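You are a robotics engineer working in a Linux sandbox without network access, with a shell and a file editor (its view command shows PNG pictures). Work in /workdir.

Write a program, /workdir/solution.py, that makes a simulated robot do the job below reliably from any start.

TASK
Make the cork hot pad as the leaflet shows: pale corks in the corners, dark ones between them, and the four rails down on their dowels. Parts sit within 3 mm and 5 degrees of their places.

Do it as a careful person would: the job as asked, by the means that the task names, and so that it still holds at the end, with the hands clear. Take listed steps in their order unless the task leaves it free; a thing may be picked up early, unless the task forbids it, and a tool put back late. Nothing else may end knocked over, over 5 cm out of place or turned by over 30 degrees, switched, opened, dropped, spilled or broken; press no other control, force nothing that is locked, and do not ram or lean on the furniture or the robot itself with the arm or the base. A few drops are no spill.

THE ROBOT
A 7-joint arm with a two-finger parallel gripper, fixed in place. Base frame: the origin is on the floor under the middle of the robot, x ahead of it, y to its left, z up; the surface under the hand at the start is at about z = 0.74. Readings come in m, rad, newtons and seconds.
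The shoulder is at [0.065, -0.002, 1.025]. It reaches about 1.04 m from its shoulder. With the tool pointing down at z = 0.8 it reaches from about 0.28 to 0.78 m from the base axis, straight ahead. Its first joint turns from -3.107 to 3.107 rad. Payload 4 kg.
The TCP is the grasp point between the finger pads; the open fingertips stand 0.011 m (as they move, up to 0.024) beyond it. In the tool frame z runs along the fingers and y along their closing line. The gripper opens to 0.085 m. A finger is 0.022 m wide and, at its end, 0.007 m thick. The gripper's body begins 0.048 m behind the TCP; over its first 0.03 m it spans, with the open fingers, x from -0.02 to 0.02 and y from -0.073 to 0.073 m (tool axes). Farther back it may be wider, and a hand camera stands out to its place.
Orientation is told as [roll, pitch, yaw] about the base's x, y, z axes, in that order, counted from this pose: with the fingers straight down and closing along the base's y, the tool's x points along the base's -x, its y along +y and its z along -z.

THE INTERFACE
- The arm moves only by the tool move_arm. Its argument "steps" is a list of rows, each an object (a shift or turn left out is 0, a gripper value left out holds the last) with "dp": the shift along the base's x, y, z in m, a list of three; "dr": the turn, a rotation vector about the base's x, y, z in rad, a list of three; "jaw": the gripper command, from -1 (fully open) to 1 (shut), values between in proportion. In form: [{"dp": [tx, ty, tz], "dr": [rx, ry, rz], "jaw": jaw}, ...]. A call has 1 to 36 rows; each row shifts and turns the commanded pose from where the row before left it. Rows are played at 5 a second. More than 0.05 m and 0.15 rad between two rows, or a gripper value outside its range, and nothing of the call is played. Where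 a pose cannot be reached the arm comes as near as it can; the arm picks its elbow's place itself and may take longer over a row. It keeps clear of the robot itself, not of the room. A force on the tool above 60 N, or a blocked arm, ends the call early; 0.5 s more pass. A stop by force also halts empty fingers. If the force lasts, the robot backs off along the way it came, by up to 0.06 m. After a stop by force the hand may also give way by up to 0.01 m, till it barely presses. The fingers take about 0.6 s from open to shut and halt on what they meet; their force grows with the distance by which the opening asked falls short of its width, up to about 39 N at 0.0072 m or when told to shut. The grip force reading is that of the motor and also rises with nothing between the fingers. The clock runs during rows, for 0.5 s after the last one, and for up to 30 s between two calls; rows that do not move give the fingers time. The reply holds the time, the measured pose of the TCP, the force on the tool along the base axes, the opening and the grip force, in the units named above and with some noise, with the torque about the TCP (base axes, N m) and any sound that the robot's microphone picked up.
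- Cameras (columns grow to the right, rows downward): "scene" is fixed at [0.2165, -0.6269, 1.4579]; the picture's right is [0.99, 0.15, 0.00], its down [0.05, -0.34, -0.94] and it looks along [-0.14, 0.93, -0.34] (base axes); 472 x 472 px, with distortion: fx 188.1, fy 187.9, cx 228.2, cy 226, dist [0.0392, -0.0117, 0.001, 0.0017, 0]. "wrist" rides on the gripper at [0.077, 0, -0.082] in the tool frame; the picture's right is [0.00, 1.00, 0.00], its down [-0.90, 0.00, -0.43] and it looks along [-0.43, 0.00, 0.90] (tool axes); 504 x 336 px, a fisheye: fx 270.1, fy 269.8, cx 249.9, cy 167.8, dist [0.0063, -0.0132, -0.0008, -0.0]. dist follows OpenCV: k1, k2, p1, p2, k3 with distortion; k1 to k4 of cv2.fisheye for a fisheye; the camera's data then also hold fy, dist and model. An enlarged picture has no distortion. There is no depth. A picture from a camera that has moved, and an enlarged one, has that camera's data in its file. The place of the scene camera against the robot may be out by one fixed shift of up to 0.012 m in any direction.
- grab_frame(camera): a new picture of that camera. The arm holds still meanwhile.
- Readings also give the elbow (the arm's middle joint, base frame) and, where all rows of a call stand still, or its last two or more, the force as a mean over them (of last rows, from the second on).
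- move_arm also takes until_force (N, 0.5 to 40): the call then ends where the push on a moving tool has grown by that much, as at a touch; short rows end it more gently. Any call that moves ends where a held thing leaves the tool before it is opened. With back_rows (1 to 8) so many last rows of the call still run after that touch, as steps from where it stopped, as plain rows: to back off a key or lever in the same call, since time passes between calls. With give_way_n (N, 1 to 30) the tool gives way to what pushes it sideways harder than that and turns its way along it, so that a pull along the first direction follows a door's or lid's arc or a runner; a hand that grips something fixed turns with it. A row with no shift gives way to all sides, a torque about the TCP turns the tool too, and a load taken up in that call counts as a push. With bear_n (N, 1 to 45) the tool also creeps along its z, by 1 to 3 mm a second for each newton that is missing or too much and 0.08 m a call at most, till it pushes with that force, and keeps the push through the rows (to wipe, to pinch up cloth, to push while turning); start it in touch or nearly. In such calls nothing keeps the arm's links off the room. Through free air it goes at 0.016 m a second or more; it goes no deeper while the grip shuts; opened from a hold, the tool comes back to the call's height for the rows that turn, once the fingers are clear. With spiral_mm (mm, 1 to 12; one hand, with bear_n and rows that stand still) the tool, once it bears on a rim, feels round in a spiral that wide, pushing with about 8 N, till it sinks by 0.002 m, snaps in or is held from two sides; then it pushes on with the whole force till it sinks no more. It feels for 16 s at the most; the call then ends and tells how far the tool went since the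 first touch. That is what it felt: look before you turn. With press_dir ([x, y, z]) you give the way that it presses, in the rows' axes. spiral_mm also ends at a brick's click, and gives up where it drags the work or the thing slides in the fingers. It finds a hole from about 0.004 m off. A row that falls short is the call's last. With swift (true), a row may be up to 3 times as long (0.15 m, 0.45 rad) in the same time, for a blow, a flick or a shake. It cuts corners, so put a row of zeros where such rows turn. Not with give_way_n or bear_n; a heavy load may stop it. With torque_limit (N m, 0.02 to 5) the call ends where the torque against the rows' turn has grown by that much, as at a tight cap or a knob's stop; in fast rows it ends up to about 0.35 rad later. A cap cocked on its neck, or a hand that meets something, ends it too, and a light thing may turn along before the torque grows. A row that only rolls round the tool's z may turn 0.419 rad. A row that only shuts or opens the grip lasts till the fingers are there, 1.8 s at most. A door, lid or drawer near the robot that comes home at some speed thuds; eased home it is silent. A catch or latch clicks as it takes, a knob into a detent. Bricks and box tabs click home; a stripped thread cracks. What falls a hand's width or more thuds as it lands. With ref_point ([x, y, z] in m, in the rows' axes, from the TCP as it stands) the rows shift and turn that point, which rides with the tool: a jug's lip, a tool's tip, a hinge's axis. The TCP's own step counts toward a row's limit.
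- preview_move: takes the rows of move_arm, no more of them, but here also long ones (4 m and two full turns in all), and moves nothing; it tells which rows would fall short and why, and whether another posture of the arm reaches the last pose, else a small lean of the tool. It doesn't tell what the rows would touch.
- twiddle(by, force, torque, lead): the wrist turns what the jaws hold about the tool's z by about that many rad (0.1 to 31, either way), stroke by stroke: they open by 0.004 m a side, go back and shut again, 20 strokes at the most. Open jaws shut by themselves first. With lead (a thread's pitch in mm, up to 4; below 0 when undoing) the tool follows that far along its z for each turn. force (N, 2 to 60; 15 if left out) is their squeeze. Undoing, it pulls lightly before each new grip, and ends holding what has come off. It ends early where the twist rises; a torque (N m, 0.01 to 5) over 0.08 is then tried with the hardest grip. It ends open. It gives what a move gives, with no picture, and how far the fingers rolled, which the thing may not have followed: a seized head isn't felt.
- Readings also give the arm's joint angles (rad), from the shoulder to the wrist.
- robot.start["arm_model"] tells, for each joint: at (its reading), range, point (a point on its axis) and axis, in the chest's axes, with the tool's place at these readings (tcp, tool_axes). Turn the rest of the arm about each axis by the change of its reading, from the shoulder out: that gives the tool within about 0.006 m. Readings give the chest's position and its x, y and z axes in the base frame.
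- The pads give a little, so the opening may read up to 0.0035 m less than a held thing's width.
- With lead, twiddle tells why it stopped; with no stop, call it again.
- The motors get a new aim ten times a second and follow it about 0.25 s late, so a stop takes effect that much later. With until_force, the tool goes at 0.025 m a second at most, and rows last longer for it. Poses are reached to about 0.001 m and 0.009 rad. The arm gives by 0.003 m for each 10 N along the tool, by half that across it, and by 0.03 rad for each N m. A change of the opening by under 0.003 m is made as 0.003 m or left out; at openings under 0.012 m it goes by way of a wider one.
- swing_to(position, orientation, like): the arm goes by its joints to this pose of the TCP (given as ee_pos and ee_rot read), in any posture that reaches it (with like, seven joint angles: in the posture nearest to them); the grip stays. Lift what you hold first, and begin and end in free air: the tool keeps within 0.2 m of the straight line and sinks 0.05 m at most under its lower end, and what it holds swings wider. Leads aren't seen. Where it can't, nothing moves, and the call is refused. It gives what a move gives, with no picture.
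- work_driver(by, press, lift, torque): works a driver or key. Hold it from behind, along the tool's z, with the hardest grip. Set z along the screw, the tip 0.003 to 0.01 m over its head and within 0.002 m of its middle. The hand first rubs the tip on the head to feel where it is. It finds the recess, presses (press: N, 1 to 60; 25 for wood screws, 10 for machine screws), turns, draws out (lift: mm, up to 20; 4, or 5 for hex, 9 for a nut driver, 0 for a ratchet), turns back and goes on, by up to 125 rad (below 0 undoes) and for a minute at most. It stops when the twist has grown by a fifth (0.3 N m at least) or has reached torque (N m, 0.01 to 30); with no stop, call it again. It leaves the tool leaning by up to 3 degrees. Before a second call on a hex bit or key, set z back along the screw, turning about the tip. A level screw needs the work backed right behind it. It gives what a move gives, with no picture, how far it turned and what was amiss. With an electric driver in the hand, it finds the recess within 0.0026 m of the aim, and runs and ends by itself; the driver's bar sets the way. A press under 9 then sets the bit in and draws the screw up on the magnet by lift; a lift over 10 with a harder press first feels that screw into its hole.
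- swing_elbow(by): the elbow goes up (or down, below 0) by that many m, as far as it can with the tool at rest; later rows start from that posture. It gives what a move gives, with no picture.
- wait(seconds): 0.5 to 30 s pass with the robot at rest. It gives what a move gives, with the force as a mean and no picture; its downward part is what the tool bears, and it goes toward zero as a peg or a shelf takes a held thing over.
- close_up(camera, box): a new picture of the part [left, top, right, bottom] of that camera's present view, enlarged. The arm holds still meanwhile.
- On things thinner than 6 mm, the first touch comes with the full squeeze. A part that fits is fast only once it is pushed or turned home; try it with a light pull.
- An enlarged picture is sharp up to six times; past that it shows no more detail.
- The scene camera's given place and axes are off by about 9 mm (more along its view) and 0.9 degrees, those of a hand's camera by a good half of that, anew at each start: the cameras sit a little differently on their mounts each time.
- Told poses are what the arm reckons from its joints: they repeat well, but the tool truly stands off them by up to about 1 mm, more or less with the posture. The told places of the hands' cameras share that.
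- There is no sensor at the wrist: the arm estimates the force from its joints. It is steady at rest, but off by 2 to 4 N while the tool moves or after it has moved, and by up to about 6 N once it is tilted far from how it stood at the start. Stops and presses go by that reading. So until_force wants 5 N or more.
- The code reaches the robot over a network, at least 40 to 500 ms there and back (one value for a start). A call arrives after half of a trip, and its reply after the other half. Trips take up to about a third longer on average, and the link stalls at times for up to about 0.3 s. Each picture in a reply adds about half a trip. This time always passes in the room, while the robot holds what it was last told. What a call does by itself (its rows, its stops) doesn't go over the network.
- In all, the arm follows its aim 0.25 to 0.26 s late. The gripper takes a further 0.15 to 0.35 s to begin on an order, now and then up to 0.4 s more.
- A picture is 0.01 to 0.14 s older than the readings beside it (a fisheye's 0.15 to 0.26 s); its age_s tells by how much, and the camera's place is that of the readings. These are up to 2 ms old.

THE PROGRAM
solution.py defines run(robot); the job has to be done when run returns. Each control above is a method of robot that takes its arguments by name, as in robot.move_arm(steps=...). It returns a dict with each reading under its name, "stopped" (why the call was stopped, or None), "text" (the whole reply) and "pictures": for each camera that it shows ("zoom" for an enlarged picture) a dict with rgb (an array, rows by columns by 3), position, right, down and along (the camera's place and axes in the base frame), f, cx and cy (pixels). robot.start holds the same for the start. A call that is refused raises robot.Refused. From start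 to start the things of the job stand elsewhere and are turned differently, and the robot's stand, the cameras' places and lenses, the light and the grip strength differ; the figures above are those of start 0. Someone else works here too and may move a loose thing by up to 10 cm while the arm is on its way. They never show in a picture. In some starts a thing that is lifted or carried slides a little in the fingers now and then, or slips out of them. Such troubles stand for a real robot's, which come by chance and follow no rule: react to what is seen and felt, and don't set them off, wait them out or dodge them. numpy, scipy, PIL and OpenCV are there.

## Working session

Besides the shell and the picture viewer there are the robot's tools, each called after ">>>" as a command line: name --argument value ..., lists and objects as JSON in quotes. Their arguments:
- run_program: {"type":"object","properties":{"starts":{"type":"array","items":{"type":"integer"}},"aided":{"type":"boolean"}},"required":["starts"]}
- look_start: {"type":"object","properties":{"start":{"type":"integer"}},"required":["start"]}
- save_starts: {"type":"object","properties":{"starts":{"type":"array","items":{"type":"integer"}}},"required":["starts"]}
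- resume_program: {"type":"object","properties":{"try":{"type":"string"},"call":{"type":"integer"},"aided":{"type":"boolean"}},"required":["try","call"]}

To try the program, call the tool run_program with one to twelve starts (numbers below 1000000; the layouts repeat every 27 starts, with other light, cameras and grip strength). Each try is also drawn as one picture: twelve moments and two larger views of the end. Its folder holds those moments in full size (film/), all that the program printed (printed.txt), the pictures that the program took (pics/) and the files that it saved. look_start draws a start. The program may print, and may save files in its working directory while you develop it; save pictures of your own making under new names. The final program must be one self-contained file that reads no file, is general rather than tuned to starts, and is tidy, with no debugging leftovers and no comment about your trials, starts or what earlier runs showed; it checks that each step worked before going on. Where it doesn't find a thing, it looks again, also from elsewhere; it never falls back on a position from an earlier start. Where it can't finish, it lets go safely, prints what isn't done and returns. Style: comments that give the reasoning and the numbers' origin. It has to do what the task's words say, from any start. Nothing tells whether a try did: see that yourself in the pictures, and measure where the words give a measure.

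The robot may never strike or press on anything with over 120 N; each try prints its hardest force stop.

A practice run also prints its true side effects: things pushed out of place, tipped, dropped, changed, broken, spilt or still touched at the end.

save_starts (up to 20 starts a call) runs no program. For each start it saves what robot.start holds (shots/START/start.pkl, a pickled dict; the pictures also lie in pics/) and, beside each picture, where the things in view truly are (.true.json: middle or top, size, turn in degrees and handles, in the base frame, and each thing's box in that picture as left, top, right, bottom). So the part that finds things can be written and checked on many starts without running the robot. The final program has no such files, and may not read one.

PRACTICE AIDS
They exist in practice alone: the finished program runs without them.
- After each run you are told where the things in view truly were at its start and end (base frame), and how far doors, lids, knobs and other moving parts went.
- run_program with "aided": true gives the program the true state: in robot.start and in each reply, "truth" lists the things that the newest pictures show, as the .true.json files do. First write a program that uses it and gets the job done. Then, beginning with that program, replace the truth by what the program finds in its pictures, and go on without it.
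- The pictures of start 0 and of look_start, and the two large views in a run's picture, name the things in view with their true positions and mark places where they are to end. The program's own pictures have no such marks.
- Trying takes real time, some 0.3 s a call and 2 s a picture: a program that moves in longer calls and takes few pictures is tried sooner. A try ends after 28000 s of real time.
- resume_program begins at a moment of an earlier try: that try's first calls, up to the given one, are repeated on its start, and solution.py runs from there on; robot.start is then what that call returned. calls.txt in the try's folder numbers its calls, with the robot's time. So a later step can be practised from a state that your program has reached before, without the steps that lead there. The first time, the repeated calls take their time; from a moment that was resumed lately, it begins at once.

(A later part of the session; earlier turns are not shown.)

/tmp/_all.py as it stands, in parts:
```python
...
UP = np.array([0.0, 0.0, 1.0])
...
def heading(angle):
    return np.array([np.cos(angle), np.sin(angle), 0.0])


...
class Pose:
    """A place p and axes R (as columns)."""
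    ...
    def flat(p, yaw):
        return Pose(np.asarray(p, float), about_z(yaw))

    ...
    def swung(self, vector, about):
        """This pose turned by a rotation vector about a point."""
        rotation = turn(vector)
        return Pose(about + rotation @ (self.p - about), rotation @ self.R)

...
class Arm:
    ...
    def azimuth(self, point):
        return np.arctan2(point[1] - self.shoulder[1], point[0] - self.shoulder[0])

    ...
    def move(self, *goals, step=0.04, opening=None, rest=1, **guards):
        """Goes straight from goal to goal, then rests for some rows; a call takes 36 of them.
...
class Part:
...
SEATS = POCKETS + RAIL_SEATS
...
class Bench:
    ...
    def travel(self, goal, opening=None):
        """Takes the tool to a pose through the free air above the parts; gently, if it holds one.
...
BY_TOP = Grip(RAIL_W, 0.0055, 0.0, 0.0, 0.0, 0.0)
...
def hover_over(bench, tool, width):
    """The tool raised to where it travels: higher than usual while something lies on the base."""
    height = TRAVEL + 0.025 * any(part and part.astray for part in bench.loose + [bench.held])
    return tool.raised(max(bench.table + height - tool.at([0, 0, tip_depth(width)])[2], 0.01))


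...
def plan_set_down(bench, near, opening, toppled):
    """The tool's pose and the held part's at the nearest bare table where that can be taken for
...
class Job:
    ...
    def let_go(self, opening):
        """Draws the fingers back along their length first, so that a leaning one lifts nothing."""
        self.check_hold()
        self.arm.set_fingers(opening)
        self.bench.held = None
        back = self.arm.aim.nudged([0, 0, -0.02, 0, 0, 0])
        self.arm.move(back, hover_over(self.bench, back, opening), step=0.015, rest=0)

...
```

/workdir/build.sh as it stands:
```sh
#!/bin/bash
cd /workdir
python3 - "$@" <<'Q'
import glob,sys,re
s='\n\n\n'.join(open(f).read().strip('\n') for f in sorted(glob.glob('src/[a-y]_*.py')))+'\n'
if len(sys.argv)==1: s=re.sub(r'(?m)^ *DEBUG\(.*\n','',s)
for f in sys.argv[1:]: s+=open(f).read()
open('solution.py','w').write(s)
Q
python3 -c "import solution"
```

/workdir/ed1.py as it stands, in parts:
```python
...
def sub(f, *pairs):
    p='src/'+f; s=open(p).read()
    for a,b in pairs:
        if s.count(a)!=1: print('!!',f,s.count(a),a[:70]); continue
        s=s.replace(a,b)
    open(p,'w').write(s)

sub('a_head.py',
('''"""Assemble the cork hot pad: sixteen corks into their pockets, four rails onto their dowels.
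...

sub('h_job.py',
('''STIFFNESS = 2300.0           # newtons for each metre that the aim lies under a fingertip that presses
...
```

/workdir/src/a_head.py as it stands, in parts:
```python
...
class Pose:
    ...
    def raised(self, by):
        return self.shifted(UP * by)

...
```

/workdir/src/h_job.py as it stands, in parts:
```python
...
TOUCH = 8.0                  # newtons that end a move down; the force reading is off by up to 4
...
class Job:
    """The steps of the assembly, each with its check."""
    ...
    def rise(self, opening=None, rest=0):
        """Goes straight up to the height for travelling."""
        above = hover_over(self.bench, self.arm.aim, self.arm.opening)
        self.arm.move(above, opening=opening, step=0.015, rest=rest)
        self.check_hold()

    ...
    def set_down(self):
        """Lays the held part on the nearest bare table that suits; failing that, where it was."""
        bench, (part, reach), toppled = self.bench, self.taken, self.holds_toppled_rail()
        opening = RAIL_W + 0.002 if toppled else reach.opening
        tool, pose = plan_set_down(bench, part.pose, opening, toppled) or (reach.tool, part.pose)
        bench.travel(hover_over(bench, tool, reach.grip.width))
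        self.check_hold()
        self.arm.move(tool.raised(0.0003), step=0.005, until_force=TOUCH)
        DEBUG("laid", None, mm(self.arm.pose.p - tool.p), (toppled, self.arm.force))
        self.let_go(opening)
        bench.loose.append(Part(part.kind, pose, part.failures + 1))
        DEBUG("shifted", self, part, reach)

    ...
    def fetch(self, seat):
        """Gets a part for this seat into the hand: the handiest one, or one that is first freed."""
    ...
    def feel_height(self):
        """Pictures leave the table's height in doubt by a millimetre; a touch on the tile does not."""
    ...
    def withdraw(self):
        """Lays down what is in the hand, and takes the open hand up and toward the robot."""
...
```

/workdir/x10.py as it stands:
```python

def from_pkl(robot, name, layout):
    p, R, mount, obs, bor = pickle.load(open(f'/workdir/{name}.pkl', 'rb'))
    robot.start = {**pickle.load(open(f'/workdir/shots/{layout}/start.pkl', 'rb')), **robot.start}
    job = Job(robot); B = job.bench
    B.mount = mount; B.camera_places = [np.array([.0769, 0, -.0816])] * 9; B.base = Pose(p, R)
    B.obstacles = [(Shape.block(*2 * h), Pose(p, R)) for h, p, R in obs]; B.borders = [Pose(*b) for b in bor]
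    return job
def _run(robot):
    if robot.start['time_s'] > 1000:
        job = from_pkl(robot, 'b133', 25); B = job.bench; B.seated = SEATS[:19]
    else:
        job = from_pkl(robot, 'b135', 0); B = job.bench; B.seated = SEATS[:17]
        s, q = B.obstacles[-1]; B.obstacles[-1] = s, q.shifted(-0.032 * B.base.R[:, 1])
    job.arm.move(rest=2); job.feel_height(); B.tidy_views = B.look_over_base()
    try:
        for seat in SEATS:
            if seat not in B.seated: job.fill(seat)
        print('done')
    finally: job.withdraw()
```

View /workdir/v/m.png

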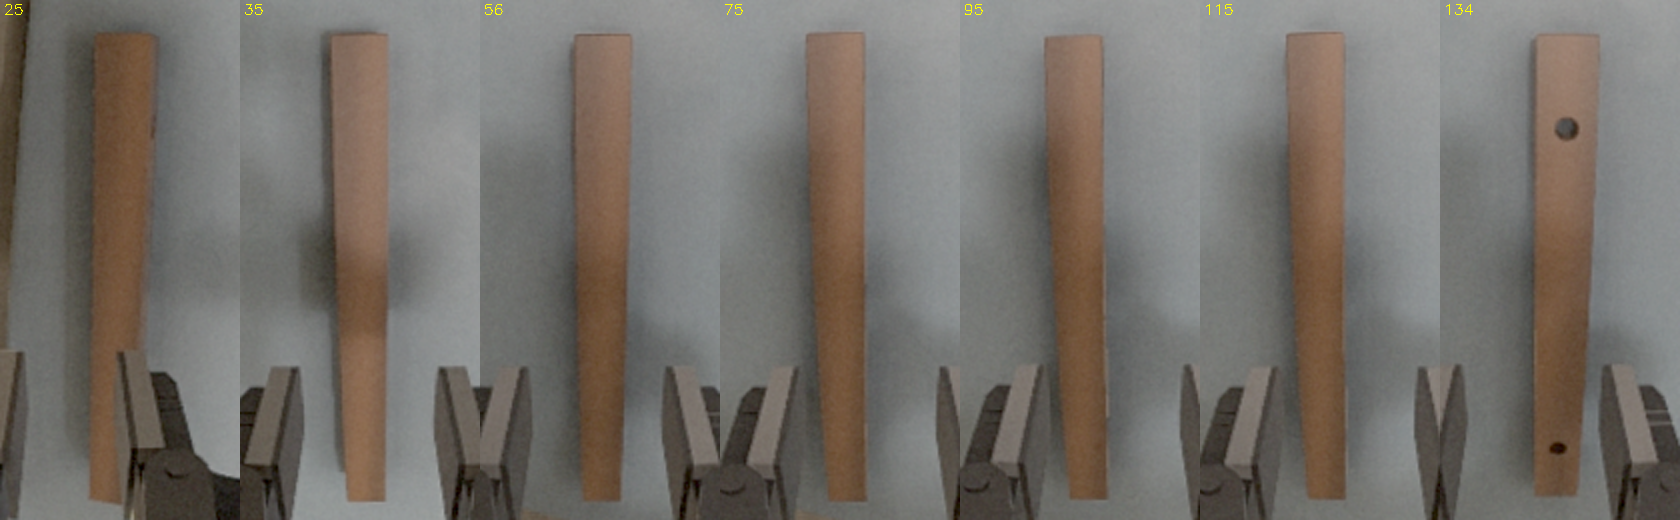

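```bash
cd /workdir && cat > ed5.py <<'Q'
exec(open('ed1.py').read().split("sub('a_head.py'")[0])
sub('h_job.py',
('''        self.arm.move(tool.raised(0.0003), step=0.005, until_force=TOUCH)
''','''        # A leaning rail has to stand on its edge when it is let go; from the air it swings back.
        self.arm.move(tool.raised(-0.003 if toppled else 0.0003), step=0.005, until_force=TOUCH)
'''))
Q
python3 ed5.py; sed -n '1,9p' x10.py > x11.py; cat >> x11.py <<'Q'
def _run(robot):
    job = from_pkl(robot, 'b133', 25); B = job.bench; B.seated = SEATS[:19]
    job.arm.move(rest=2); job.feel_height()
    Job.holds_toppled_rail = lambda self: self.taken[1].grip is BY_TOP
    try:
        for k in range(14):
            try:
                for p in B.loose: p.failures = 0
                job.fetch(SEATS[19]); o = job.arm.opening; print(round(o * 1e3, 1), end=' ')
                globals()['RIGHTING'] = np.radians(53 if o < 0.017 else 60)
                job.set_down()
            except Dropped: job.rise()
    finally: job.withdraw()
Q
./build.sh dbg.py x11.py && echo ok
```

```text
Traceback (most recent call last):
  File "<string>", line 1, in <module>
    import solution
  File "/workdir/solution.py", line 1863
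    def _run(robot):
    ^^^
IndentationError: expected an indented block after function definition on line 1862
```

>>> resume_program --try "029_start133" --call 573

```text
start 133: the program crashed; ended at 1108 s after 0 calls; force stops 0; side effects: none; picture: runs/033_start133/film.png
truly, at the start (base frame, m): hot pad base middle [0.561, 0.392, 0.754], turned -46.0 degrees; frame rail middle [0.448, 0.285, 0.748], turned -46.0 degrees; frame rail middle [0.317, 0.335, 0.748], turned -45.0 degrees; frame rail middle [0.322, 0.69, 0.748], turned 51.0 degrees; frame rail middle [0.788, 0.144, 0.748], turned 48.0 degrees; pale wine cork middle [0.736, 0.204, 0.751], turned -77.0 degrees; pale wine cork middle [0.381, 0.485, 0.751], turned -70.0 degrees; pale wine cork middle [0.387, 0.629, 0.751], turned -37.0 degrees; pale wine cork middle [0.518, 0.141, 0.751], turned -27.0 degrees; pale wine cork middle [0.326, 0.532, 0.751], turned -37.0 degrees; pale wine cork middle [0.335, 0.439, 0.751], turned -7.0 degrees; pale wine cork middle [0.522, 0.551, 0.751], turned -55.0 degrees; pale wine cork middle [0.619, 0.224, 0.751], turned -40.0 degrees; dark wine cork middle [0.782, 0.26, 0.751], turned -71.0 degrees; dark wine cork middle [0.478, 0.511, 0.751], turned -33.0 degrees; dark wine cork middle [0.219, 0.455, 0.751], turned 56.0 degrees
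truly, at the end (base frame, m): hot pad base middle [0.553, 0.386, 0.754], turned -46.0 degrees; frame rail middle [0.611, 0.454, 0.758], turned -46.0 degrees; frame rail middle [0.497, 0.318, 0.758], turned -46.0 degrees; frame rail middle [0.299, 0.709, 0.749], turned 51.0 degrees; frame rail middle [0.485, 0.443, 0.758], turned 44.0 degrees; pale wine cork middle [0.618, 0.376, 0.761], turned -46.0 degrees; pale wine cork middle [0.564, 0.469, 0.761], turned -46.0 degrees; pale wine cork middle [0.543, 0.304, 0.761], turned -45.0 degrees; pale wine cork middle [0.562, 0.322, 0.761], turned -45.0 degrees; pale wine cork middle [0.47, 0.379, 0.761], turned -46.0 degrees; pale wine cork middle [0.49, 0.396, 0.761], turned -47.0 degrees; pale wine cork middle [0.545, 0.45, 0.761], turned -46.0 degrees; pale wine cork middle [0.636, 0.394, 0.761], turned -46.0 degrees; dark wine cork middle [0.6, 0.34, 0.761], turned -136.0 degrees; dark wine cork middle [0.527, 0.413, 0.761], turned 44.0 degrees; dark wine cork middle [0.581, 0.359, 0.761], turned 44.0 degrees
Traceback (most recent call last):
  File "solution.py", line 1863
    def _run(robot):
    ^^^
IndentationError: expected an indented block after function definition on line 1862
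```

```bash
cd /workdir && sed -i '9d' x11.py && ./build.sh dbg.py x11.py && echo ok
```

```text
ok
```

>>> resume_program --try "029_start133" --call 573

```text
start 133: the program ran to its end; ended at 1536 s after 199 calls; force stops 0; side effects: none; picture: runs/034_start133/film.png
truly, at the start (base frame, m): hot pad base middle [0.561, 0.392, 0.754], turned -46.0 degrees; frame rail middle [0.448, 0.285, 0.748], turned -46.0 degrees; frame rail middle [0.317, 0.335, 0.748], turned -45.0 degrees; frame rail middle [0.322, 0.69, 0.748], turned 51.0 degrees; frame rail middle [0.788, 0.144, 0.748], turned 48.0 degrees; pale wine cork middle [0.736, 0.204, 0.751], turned -77.0 degrees; pale wine cork middle [0.381, 0.485, 0.751], turned -70.0 degrees; pale wine cork middle [0.387, 0.629, 0.751], turned -37.0 degrees; pale wine cork middle [0.518, 0.141, 0.751], turned -27.0 degrees; pale wine cork middle [0.326, 0.532, 0.751], turned -37.0 degrees; pale wine cork middle [0.335, 0.439, 0.751], turned -7.0 degrees; pale wine cork middle [0.522, 0.551, 0.751], turned -55.0 degrees; pale wine cork middle [0.619, 0.224, 0.751], turned -40.0 degrees; dark wine cork middle [0.782, 0.26, 0.751], turned -71.0 degrees; dark wine cork middle [0.478, 0.511, 0.751], turned -33.0 degrees; dark wine cork middle [0.219, 0.455, 0.751], turned 56.0 degrees
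truly, at the end (base frame, m): hot pad base middle [0.553, 0.386, 0.754], turned -46.0 degrees; frame rail middle [0.611, 0.454, 0.758], turned -46.0 degrees; frame rail middle [0.497, 0.318, 0.758], turned -46.0 degrees; frame rail middle [0.33, 0.591, 0.749], turned -24.0 degrees; frame rail middle [0.485, 0.443, 0.758], turned 44.0 degrees; pale wine cork middle [0.618, 0.376, 0.761], turned -46.0 degrees; pale wine cork middle [0.564, 0.469, 0.761], turned -46.0 degrees; pale wine cork middle [0.543, 0.304, 0.761], turned -45.0 degrees; pale wine cork middle [0.562, 0.322, 0.761], turned -45.0 degrees; pale wine cork middle [0.47, 0.379, 0.761], turned -46.0 degrees; pale wine cork middle [0.489, 0.396, 0.761], turned -46.0 degrees; pale wine cork middle [0.545, 0.45, 0.761], turned -46.0 degrees; pale wine cork middle [0.636, 0.394, 0.761], turned -46.0 degrees; dark wine cork middle [0.6, 0.34, 0.761], turned -136.0 degrees; dark wine cork middle [0.527, 0.413, 0.761], turned 44.0 degrees; dark wine cork middle [0.581, 0.359, 0.761], turned 44.0 degrees
16.1 17.8 17.8 17.8 17.8 17.8 17.8 17.8 17.8 17.8 17.8 17.8 17.8 A rail has slipped out of the fingers.
```

```bash
cd /workdir && sed -n '1,8p' x10.py > x11.py; cat >> x11.py <<'Q'
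def _run(robot):
    job = from_pkl(robot, 'b133', 25); B = job.bench; B.seated = SEATS[:19]
    job.arm.move(rest=2); job.feel_height(); r = np.random.default_rng(0)
    try:
        for k in range(26):
            try:
                for p in B.loose: p.failures = 0
                job.fetch(SEATS[19]); o = job.arm.opening; print(round(o * 1e3, 1), end=' ')
                if o < 0.017: job.set_down(); continue
                near = B.base @ Pose.flat([-0.27, -0.08, 0.008], r.uniform(0, 3))
                tool, pose = plan_set_down(B, near, 0.02, True)
                tool = tool.swung(np.cross(heading(job.arm.azimuth(pose.p)), UP) * r.uniform(.15, .3), pose.p).raised(r.uniform(.014, .03))
                B.travel(hover_over(B, tool, .018)); job.arm.move(tool, step=.01, until_force=8); job.let_go(0.04); B.loose.append(Part('rail', pose))
            except Dropped: job.rise()
    finally: job.withdraw()
Q
./build.sh dbg.py x11.py && echo ok
```

```text
ok
```

>>> resume_program --try "029_start133" --call 573

```text
start 133: the program ran to its end; ended at 1783 s after 309 calls; force stops 0; side effects: none; picture: runs/035_start133/film.png
truly, at the start (base frame, m): hot pad base middle [0.561, 0.392, 0.754], turned -46.0 degrees; frame rail middle [0.448, 0.285, 0.748], turned -46.0 degrees; frame rail middle [0.317, 0.335, 0.748], turned -45.0 degrees; frame rail middle [0.322, 0.69, 0.748], turned 51.0 degrees; frame rail middle [0.788, 0.144, 0.748], turned 48.0 degrees; pale wine cork middle [0.736, 0.204, 0.751], turned -77.0 degrees; pale wine cork middle [0.381, 0.485, 0.751], turned -70.0 degrees; pale wine cork middle [0.387, 0.629, 0.751], turned -37.0 degrees; pale wine cork middle [0.518, 0.141, 0.751], turned -27.0 degrees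; pale wine cork middle [0.326, 0.532, 0.751], turned -37.0 degrees; pale wine cork middle [0.335, 0.439, 0.751], turned -7.0 degrees; pale wine cork middle [0.522, 0.551, 0.751], turned -55.0 degrees; pale wine cork middle [0.619, 0.224, 0.751], turned -40.0 degrees; dark wine cork middle [0.782, 0.26, 0.751], turned -71.0 degrees; dark wine cork middle [0.478, 0.511, 0.751], turned -33.0 degrees; dark wine cork middle [0.219, 0.455, 0.751], turned 56.0 degrees
truly, at the end (base frame, m): hot pad base middle [0.553, 0.386, 0.754], turned -46.0 degrees; frame rail middle [0.611, 0.454, 0.758], turned -46.0 degrees; frame rail middle [0.497, 0.318, 0.758], turned -46.0 degrees; frame rail middle [0.307, 0.522, 0.749], turned -16.0 degrees; frame rail middle [0.485, 0.443, 0.758], turned 44.0 degrees; pale wine cork middle [0.618, 0.376, 0.761], turned -46.0 degrees; pale wine cork middle [0.564, 0.469, 0.761], turned -46.0 degrees; pale wine cork middle [0.543, 0.304, 0.761], turned -45.0 degrees; pale wine cork middle [0.562, 0.322, 0.761], turned -45.0 degrees; pale wine cork middle [0.47, 0.379, 0.761], turned -46.0 degrees; pale wine cork middle [0.489, 0.396, 0.761], turned -46.0 degrees; pale wine cork middle [0.545, 0.45, 0.761], turned -46.0 degrees; pale wine cork middle [0.636, 0.394, 0.761], turned -46.0 degrees; dark wine cork middle [0.6, 0.34, 0.761], turned -136.0 degrees; dark wine cork middle [0.527, 0.413, 0.761], turned 44.0 degrees; dark wine cork middle [0.581, 0.359, 0.761], turned 44.0 degrees
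16.1 17.8 17.8 A grip on a rail has missed.
17.8 A grip on a rail has missed.
A grip on a rail has missed.
17.8 17.8 17.8 A grip on a rail has missed.
A grip on a rail has missed.
17.8 17.8 17.8 17.8 16.1 17.8 17.8 17.8 A grip on a rail has missed.
A grip on a rail has missed.
A grip on a rail has missed.
A grip on a rail has missed.
A grip on a rail has missed.
A grip on a rail has missed.
A grip on a rail has missed.
A grip on a rail has missed.
solution.py", line 1869, in _run
    job.fetch(SEATS[19]); o = job.arm.opening; print(round(o * 1e3, 1), end=' ')
    ~~~~~~~~~^^^^^^^^^^^
  File "solution.py", line 1528, in fetch
    raise Trouble(f"no {name_of(seat)} could be found and taken")
<run_path>.Trouble: no rail could be found and taken
```

```bash
cd /workdir && ls src runs | tail -60 && grep -E "take failed|gripped|stop" runs/035_start133/log.txt | cut -c1-170 | tail -60
```

```text
019_start64
019_start89
020_start61
020_start64
020_start89
021_start64
022_start64
023_start64
024_start16
024_start25
024_start61
024_start89
025_start108
025_start109
025_start110
025_start113
025_start115
025_start117
025_start118
025_start119
025_start120
026_start109
027_start109
028_start111
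028_start112
028_start114
028_start121
028_start122
028_start123
028_start125
028_start126
029_start127
029_start128
029_start129
029_start130
029_start131
029_start132
029_start133
029_start134
029_start135
029_start136
029_start137
029_start138
030_start133
030_start135
031_start133
032_start135
033_start133
034_start133
035_start133

src:
a_head.py
b_arm.py
c_view.py
d_fit.py
e_parts.py
f_bench.py
g_plan.py
h_job.py
8 t1124.7 stop move_arm stopped in row 9: the force on the tool changed by as much as was asked; the commanded pose now lies on the row's line, as far along as the tool g
24 t1167.5 gripped rail [-408.5, 42.6, 8.0] w 18.0 lean 0.28 play 4.5 open 16.1 F [-1.9  -1.46  3.25] err [1.5, -0.3, 2.3]
34 t1188.9 gripped rail [-358.6, -23.5, 8.0] w 18.0 lean 0.0 play 16.0 open 16.1 F [-2.14 -0.29  0.14] err [0.7, -0.3, 0.8]
45 t1214.3 gripped rail [-323.9, -31.2, 8.0] w 18.0 lean 0.0 play 16.0 open 17.8 F [-3.24  0.11  2.2 ] err [0.1, 0.5, 1.3]
59 t1247.3 gripped rail [-274.8, -52.7, 8.0] w 18.0 lean 0.0 play 16.0 open 17.8 F [-1.9  -1.54  2.4 ] err [0.7, -0.2, 1.3]
71 t1276.5 take failed rail [-273.8, -76.7, 8.0] w 18.0 lean 0.0 play 16.0 open 33.9 F [-3.3  0.1  1.1] err [-0.3, -1.2, 2.4]
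77 t1287.3 gripped rail [-273.5, -76.8, 8.0] w 18.0 lean 0.0 play 16.0 open 17.8 F [-2.37 -0.49  1.83] err [-0.7, -0.9, 1.5]
88 t1315.5 take failed rail [-271.7, -68.4, 8.0] w 18.0 lean 0.0 play 16.0 open 33.9 F [-1.1  0.4  1.8] err [-0.4, -0.0, 2.0]
93 t1323.8 take failed rail [-272.0, -68.2, 8.0] w 18.0 lean 0.0 play 16.0 open 33.9 F [-1.7 -0.4  1.1] err [0.1, -0.2, 1.7]
99 t1334.5 gripped rail [-272.0, -68.2, 8.0] w 18.0 lean 0.0 play 16.0 open 17.8 F [-0.04 -1.19  2.25] err [-0.4, 0.4, 2.0]
112 t1361.3 gripped rail [-275.5, -52.9, 8.0] w 18.0 lean 0.0 play 16.0 open 17.8 F [-2.06 -1.85 -0.02] err [0.5, -0.4, 1.8]
123 t1384.3 gripped rail [-271.0, -69.3, 8.0] w 18.0 lean 0.0 play 16.0 open 17.8 F [-1.64 -1.24  0.7 ] err [0.5, -0.0, 1.0]
135 t1413.9 take failed rail [-274.6, -70.2, 8.0] w 18.0 lean 0.0 play 16.0 open 33.9 F [-3.2 -0.8  0.9] err [-0.2, -1.4, 1.7]
140 t1422.3 take failed rail [-274.5, -70.0, 8.0] w 18.0 lean 0.0 play 16.0 open 33.9 F [-0.9 -1.3  0.6] err [-0.1, -0.9, 1.8]
146 t1432.9 gripped rail [-274.6, -70.2, 8.0] w 18.0 lean 0.0 play 16.0 open 17.8 F [-1.66 -1.44  2.24] err [-0.3, -0.6, 1.8]
159 t1465.3 gripped rail [-272.4, -72.0, 8.0] w 18.0 lean 0.0 play 16.0 open 17.8 F [-2.88 -2.24  0.95] err [-0.9, -0.1, 1.2]
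172 t1497.1 gripped rail [-276.0, -70.0, 8.0] w 18.0 lean 0.0 play 16.0 open 17.8 F [-0.89 -1.66  0.82] err [-0.7, -1.2, 1.0]
185 t1528.1 gripped rail [-264.4, -72.3, 8.0] w 18.0 lean 0.0 play 16.0 open 17.8 F [-1.31 -0.17  1.93] err [0.9, -2.1, 1.0]
196 t1551.8 gripped rail [-265.9, -78.3, 8.0] w 18.0 lean 0.0 play 16.0 open 16.1 F [-0.93 -0.71  1.05] err [0.5, -0.6, 0.9]
207 t1575.5 gripped rail [-261.9, -79.6, 8.0] w 18.0 lean 0.0 play 16.0 open 17.8 F [-1.86 -2.54  0.96] err [0.4, -1.1, 1.4]
218 t1599.8 gripped rail [-272.7, -67.5, 8.0] w 18.0 lean 0.0 play 16.0 open 17.8 F [-1.05 -0.2   1.66] err [0.8, 0.1, 0.2]
229 t1624.0 gripped rail [-269.8, -70.5, 8.0] w 18.0 lean 0.0 play 16.0 open 17.8 F [-1.53 -0.76  1.28] err [0.7, -0.4, 1.2]
241 t1653.4 stop move_arm stopped in row 8: the force on the tool changed by as much as was asked; the commanded pose now lies on the row's line, as far along as the tool
241 t1653.4 take failed rail [-270.1, -72.9, 8.0] w 18.0 lean 0.0 play 16.0 open 33.9 F [-0.3 -1.4  1.8] err [1.2, 1.4, 6.7]
246 t1661.9 stop move_arm stopped in row 8: the force on the tool changed by as much as was asked; the commanded pose now lies on the row's line, as far along as the tool
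246 t1661.9 take failed rail [-270.1, -72.9, 8.0] w 18.0 lean 0.0 play 16.0 open 33.9 F [-1.9 -1.5  2. ] err [-0.5, 0.4, 6.7]
251 t1670.4 stop move_arm stopped in row 8: the force on the tool changed by as much as was asked; the commanded pose now lies on the row's line, as far along as the tool
251 t1670.4 take failed rail [-270.1, -72.9, 8.0] w 18.0 lean 0.0 play 16.0 open 33.9 F [-1.7 -2.4  2.7] err [-0.2, 0.8, 6.5]
256 t1678.8 stop move_arm stopped in row 8: the force on the tool changed by as much as was asked; the commanded pose now lies on the row's line, as far along as the tool
256 t1678.8 take failed rail [-270.1, -72.9, 8.0] w 18.0 lean 0.0 play 16.0 open 33.9 F [-1.  -2.6  1.7] err [0.1, 1.0, 6.6]
261 t1687.1 stop move_arm stopped in row 8: the force on the tool changed by as much as was asked; the commanded pose now lies on the row's line, as far along as the tool
261 t1687.1 take failed rail [-270.1, -72.9, 8.0] w 18.0 lean 0.0 play 16.0 open 33.9 F [-1.6 -2.7  1.6] err [0.6, -0.2, 6.5]
266 t1695.4 stop move_arm stopped in row 8: the force on the tool changed by as much as was asked; the commanded pose now lies on the row's line, as far along as the tool
266 t1695.4 take failed rail [-270.1, -72.9, 8.0] w 18.0 lean 0.0 play 16.0 open 33.9 F [-1.9 -1.7  2.5] err [-0.3, 0.6, 6.6]
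271 t1703.7 stop move_arm stopped in row 8: the force on the tool changed by as much as was asked; the commanded pose now lies on the row's line, as far along as the tool
271 t1703.7 take failed rail [-270.1, -72.9, 8.0] w 18.0 lean 0.0 play 16.0 open 33.9 F [-2.1 -0.8  2.6] err [-0.5, -0.1, 6.4]
276 t1712.2 stop move_arm stopped in row 8: the force on the tool changed by as much as was asked; the commanded pose now lies on the row's line, as far along as the tool
276 t1712.2 take failed rail [-270.1, -72.9, 8.0] w 18.0 lean 0.0 play 16.0 open 33.9 F [-1.3 -2.1  1.1] err [0.1, 1.3, 6.6]
```

```bash
cd /workdir && wc -l src/*.py dbg.py x11.py && cat x11.py
```

```text
  146 src/a_head.py
  133 src/b_arm.py
  212 src/c_view.py
  214 src/d_fit.py
  197 src/e_parts.py
  277 src/f_bench.py
  193 src/g_plan.py
  425 src/h_job.py
   49 dbg.py
   23 x11.py
 1869 total

def from_pkl(robot, name, layout):
    p, R, mount, obs, bor = pickle.load(open(f'/workdir/{name}.pkl', 'rb'))
    robot.start = {**pickle.load(open(f'/workdir/shots/{layout}/start.pkl', 'rb')), **robot.start}
    job = Job(robot); B = job.bench
    B.mount = mount; B.camera_places = [np.array([.0769, 0, -.0816])] * 9; B.base = Pose(p, R)
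    B.obstacles = [(Shape.block(*2 * h), Pose(p, R)) for h, p, R in obs]; B.borders = [Pose(*b) for b in bor]
    return job
def _run(robot):
    job = from_pkl(robot, 'b133', 25); B = job.bench; B.seated = SEATS[:19]
    job.arm.move(rest=2); job.feel_height(); r = np.random.default_rng(0)
    try:
        for k in range(26):
            try:
                for p in B.loose: p.failures = 0
                job.fetch(SEATS[19]); o = job.arm.opening; print(round(o * 1e3, 1), end=' ')
                if o < 0.017: job.set_down(); continue
                near = B.base @ Pose.flat([-0.27, -0.08, 0.008], r.uniform(0, 3))
                tool, pose = plan_set_down(B, near, 0.02, True)
                tool = tool.swung(np.cross(heading(job.arm.azimuth(pose.p)), UP) * r.uniform(.15, .3), pose.p).raised(r.uniform(.014, .03))
                B.travel(hover_over(B, tool, .018)); job.arm.move(tool, step=.01, until_force=8); job.let_go(0.04); B.loose.append(Part('rail', pose))
            except Dropped: job.rise()
    finally: job.withdraw()
```

```bash
cd /workdir && cat src/a_head.py src/b_arm.py
```

```text
"""Assemble the cork hot pad: sixteen corks into their pockets, then four rails onto their dowels.

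Everything is found with the wrist camera, whose mount is first calibrated on the base; a touch on
the base's centre tile then fixes the heights. Each part is looked at again just before it is taken,
and the base just before the part is let go. The fingertips then feel whether the part is down in
its seat. If it is not, or if it has slipped out on the way, pictures of the base from before and
after show where it went. A base whose far side is out of reach is first drawn nearer.

Lengths are in metres, angles in radians.
"""
from dataclasses import dataclass
from functools import partial
from itertools import product

import cv2
import numpy as np
from scipy.optimize import least_squares
from scipy.stats import siegelslopes

# ---- The kit, measured in enlarged pictures. Heights count from the table. The base's frame has
# ---- x along the pale corks, to the right, and y away from the robot.
PLATE_HALF, PLATE_TOP, PLATE_BEVEL = 0.098, 0.010, 0.00085
CELL, WALL, WALL_TOP = 0.052, 0.0025, 0.020
FIELD_HALF = 1.5 * CELL + WALL / 2
TILE_HALF, TILE_TOP, BORDER_HALF = 0.0235, 0.028, 0.02024
DOT_OFFSET, BLUE_DOT_R, YELLOW_DOT_R = 0.01245, 0.00525, 0.00577
DOWEL_R, DOWEL_TOP = 0.003, 0.024
CORK_LEN, CORK_R, CORK_BEVEL = 0.045, 0.0105, 0.001
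RAIL_LEN, RAIL_W, RAIL_H, RAIL_BEVEL = 0.176, 0.018, 0.016, 0.0003
HOLE_OFFSET, HOLE_R = 0.060, 0.0035
RAIL_SEAT = (0.009, -0.0885)      # middle of the front rail; the others follow as a pinwheel
LEAFLET_SLOPE = np.radians(27)    # it stands behind the base and leans back by about 30 degrees

# ---- The robot, from its data sheet.
TABLE_GUESS = 0.74                # only a first value; the calibration measures the table
DOWN = np.diag([-1.0, 1.0, -1.0])  # tool axes with the fingers straight down and yaw 0
UP = np.array([0.0, 0.0, 1.0])
CAMERA_AT = np.array([0.077, 0.0, -0.082])      # good for aiming it; its exact place is read
CAMERA_AXES = np.array([[0, 1, 0], [-0.9027, 0, -0.4303], [-0.4303, 0, 0.9027]]).T
MAX_OPENING = 0.085
FINGER_WIDTH = 0.022


class Trouble(Exception):
    """A step did not work and cannot be mended where it happened."""


class Dropped(Exception):
    """The held part has slipped out of the fingers."""


# ------------------------------------------------------------------------------------ geometry

def turn(vector):
    """Rotation matrix of a rotation vector."""
    return cv2.Rodrigues(np.asarray(vector, float))[0]


def turn_vector(matrix):
    """Rotation vector of a rotation by less than half a turn; exact for tiny ones too."""
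    skew = np.array([matrix[2, 1] - matrix[1, 2], matrix[0, 2] - matrix[2, 0],
                     matrix[1, 0] - matrix[0, 1]]) / 2
    sine = np.linalg.norm(skew)
    return skew if sine < 1e-9 else skew / sine * np.arctan2(sine, (np.trace(matrix) - 1) / 2)


def about_z(angle):
    return turn([0.0, 0.0, angle])


def heading(angle):
    return np.array([np.cos(angle), np.sin(angle), 0.0])


def unit(v):
    return v / np.maximum(np.linalg.norm(v, axis=-1, keepdims=True), 1e-12)


def wrap(angle, period=2 * np.pi):
    return (angle + period / 2) % period - period / 2


@dataclass(frozen=True)
class Pose:
    """A place p and axes R (as columns)."""
    p: np.ndarray
    R: np.ndarray

    @staticmethod
    def flat(p, yaw):
        return Pose(np.asarray(p, float), about_z(yaw))

    @property
    def yaw(self):
        return np.arctan2(self.R[1, 0], self.R[0, 0])

    def at(self, points):
        """Outer coordinates of points given in this frame."""
        return np.asarray(points, float) @ self.R.T + self.p

    def local(self, points):
        return (np.asarray(points, float) - self.p) @ self.R

    def __matmul__(self, other):
        return Pose(self.at(other.p), self.R @ other.R)

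    def inverse(self):
        return Pose(-self.p @ self.R, self.R.T)

    def shifted(self, by):
        return Pose(self.p + by, self.R)

    def raised(self, by):
        return self.shifted(UP * by)

    def swung(self, vector, about):
        """This pose turned by a rotation vector about a point."""
        rotation = turn(vector)
        return Pose(about + rotation @ (self.p - about), rotation @ self.R)

    def nudged(self, step):
        """This pose shifted by step[:3] and turned by step[3:], both in its own axes."""
        return self @ Pose(np.asarray(step[:3], float), turn(step[3:]))


def quarter_turn(quarters):
    return Pose.flat(np.zeros(3), quarters * np.pi / 2)


def tool_pose(p, yaw, lean=(0.0, 0.0, 0.0)):
    return Pose(np.asarray(p, float), turn(lean) @ about_z(yaw) @ DOWN)


def yaw_and_lean(pose):
    """Splits a tool's orientation into a yaw and a level rotation vector that follows it."""
    axis = np.cross(-UP, pose.R[:, 2])
    lean = unit(axis) * np.arctan2(np.linalg.norm(axis), -pose.R[2, 2])
    upright = turn(-lean) @ pose.R @ DOWN
    return np.arctan2(upright[1, 0], upright[0, 0]), lean


def tip_depth(opening):
    """How far the fingertips stand beyond the TCP. They swing on 57 mm links; this arc meets the
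    data sheet's 11 mm when open and 24 mm when shut."""
    return np.sqrt(0.05715 ** 2 - (opening / 2 - 0.0058) ** 2) - 0.0329


# ----------------------------------------------------------------------------------------- arm

class Arm:
    """Moves the tool between poses and keeps track of the pose last commanded."""

    REACH = 0.722                # shoulder to wrist; the stretched arm has 0.735
    FOLDED = 0.27                # the same with the elbow near the end of its range
    DEAD_ZONE = np.radians(25)   # joint 7 ends where the camera faces the robot's own axis

    def __init__(self, robot):
        self.robot = robot
        self.model = {key: np.array(value) for key, value in robot.start["arm_model"].items()}
        self.chest = np.array(robot.start["chest position"])
        points = self.model["point"]
        self.shoulder = self.chest + [points[0][0], points[0][1], points[1][2]]
        self.hand_length = np.linalg.norm(self.model["tcp"] - points[5])
        self._read(robot.start)
        self.aim = self.pose
        self.settled = 0         # readings that the aim has followed since it was last in doubt

    def _read(self, reply):
        roll, pitch, yaw = reply["ee_rot"]
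        rotation = about_z(yaw) @ turn([0, pitch, 0]) @ turn([roll, 0, 0]) @ DOWN
        self.pose = Pose(np.array(reply["ee_pos"], float), rotation)
        self.joints = np.array(reply["joint angles"], float)
        self.opening = reply["opening"]
        self.force = np.array(reply.get("mean force", reply["ft_force"]), float)
        self.stopped = reply["stopped"]

    def wrist(self, pose):
        """The wrist's centre, seen from the shoulder."""
        return pose.p - self.hand_length * pose.R[:, 2] - self.shoulder

    def azimuth(self, point):
        return np.arctan2(point[1] - self.shoulder[1], point[0] - self.shoulder[0])

    def winding(self, pose):
        """The tool's yaw, unwrapped so that moving between two values never passes joint 7's end."""
        azimuth = self.azimuth(self.wrist(pose) + self.shoulder)
        return azimuth - (azimuth - yaw_and_lean(pose)[0]) % (2 * np.pi), azimuth

    def in_reach(self, pose):
        return self.FOLDED < np.linalg.norm(self.wrist(pose)) <= self.REACH

    def can_take(self, pose):
        yaw, azimuth = self.winding(pose)
        return self.in_reach(pose) and abs(wrap(yaw - azimuth)) > self.DEAD_ZONE

    def leaned_into_reach(self, pose, about):
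        """The pose leaned toward the robot about a point, as little as needed; None if 0.7 rad won't do."""
        axis = np.cross(heading(self.azimuth(about)), UP)
        leaned = (pose.swung(axis * angle, about) for angle in np.arange(0, 0.7, 0.01))
        return next(filter(self.in_reach, leaned), None)

    def between(self, start, goal, step=0.04):
        """Poses along a straight move, one for each row; a row may span 0.05 m and 0.15 rad."""
        (yaw0, _), (yaw1, _) = self.winding(start), self.winding(goal)
        lean0, lean1 = yaw_and_lean(start)[1], yaw_and_lean(goal)[1]
        angle = abs(yaw1 - yaw0) + np.linalg.norm(lean1 - lean0)
        count = int(max(np.linalg.norm(goal.p - start.p) / step, angle / min(0.14, 5 * step))) + 1
        return [tool_pose(start.p + t * (goal.p - start.p), yaw0 + t * (yaw1 - yaw0),
                          lean0 + t * (lean1 - lean0)) for t in np.arange(1, count + 1) / count]

    def move(self, *goals, step=0.04, opening=None, rest=1, **guards):
        """Goes straight from goal to goal, then rests for some rows; a call takes 36 of them.
        False if it was stopped, or ended farther off than the arm's lag and give explain."""
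        poses = [self.aim]
        for goal in goals:
            poses += self.between(poses[-1], goal, step)
        poses += [poses[-1]] * rest
        rows = [{"dp": (b.p - a.p).tolist(), "dr": turn_vector(b.R @ a.R.T).tolist()}
                for a, b in zip(poses, poses[1:])]
        if opening is not None:
            rows[0]["jaw"] = float(np.clip(1 - 2 * opening / MAX_OPENING, -1, 1))
        for first in range(0, len(rows), 36):
            self._read(self.robot.move_arm(steps=rows[first:first + 36], **guards))
            self.aim = poses[min(first + 36, len(rows))]
            if self.stopped or (not guards and np.linalg.norm(self.pose.p - self.aim.p) > 0.012):
                self.aim, self.settled = self.pose, 0
                self.stopped = self.stopped or "fell short"
                return False
        return True

    def settle(self):
        """Lets the reckoned aim follow the readings, in free air, so it cannot drift. Poses are
        only reached to 1 mm and half a degree, so it follows their running mean, begun anew
        after each stop."""
        self.settled += 1
        error = np.r_[self.aim.local(self.pose.p), turn_vector(self.aim.R.T @ self.pose.R)]
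        self.aim = self.aim.nudged(max(0.2, 1 / self.settled) * error)

    def set_fingers(self, opening):
        """The fingers may start 0.75 s late and need up to 0.6 s; the reply comes 0.5 s after."""
        return self.move(opening=opening, rest=5)

    def forward(self, joints):
        """The tool's pose at these joint angles."""
        pose = Pose(np.zeros(3), np.eye(3))
        for axis, point, angle in zip(self.model["axis"], self.model["point"], joints - self.model["at"]):
            rotation = turn(unit(axis) * angle)
            pose = pose @ Pose(point - rotation @ point, rotation)
        return (pose @ Pose(self.model["tcp"], self.model["tool_axes"].T)).shifted(self.chest)

    def swing(self, goal):
        """Goes by the joints into the plain elbow-up posture at goal, if it can. For free air only."""
        yaw, azimuth = self.winding(goal)

        def miss(joints):
            pose = self.forward(joints)
            return np.r_[pose.p - goal.p, 0.3 * (pose.R - goal.R).ravel(), 0.01 * joints[2]]

        # The search starts from an arm that points at the goal, with its elbow up and its hand down.
        like = least_squares(miss, [azimuth, 0.6, 0, 1.3, 0, 1.2, np.pi + yaw - azimuth]).x
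        r = goal.R @ DOWN
        angles = [np.arctan2(r[2, 1], r[2, 2]), -np.arcsin(r[2, 0]), np.arctan2(r[1, 0], r[0, 0])]
        try:
            self._read(self.robot.swing_to(position=goal.p.tolist(), like=like.tolist(),
                                           orientation=[float(a) for a in angles]))
        except self.robot.Refused:
            return False
        self.aim = self.pose if self.stopped else goal
        return not self.stopped

    def raise_elbow(self):
        """Turning the tool lets the elbow wander sideways, as joint 3 shows; this brings it back
        on top. The call is refused if the elbow can go no higher, which does no harm."""
        if abs(self.joints[2]) > 0.6:
            try:
                self._read(self.robot.swing_elbow(by=0.2))
            except self.robot.Refused:
                pass
```

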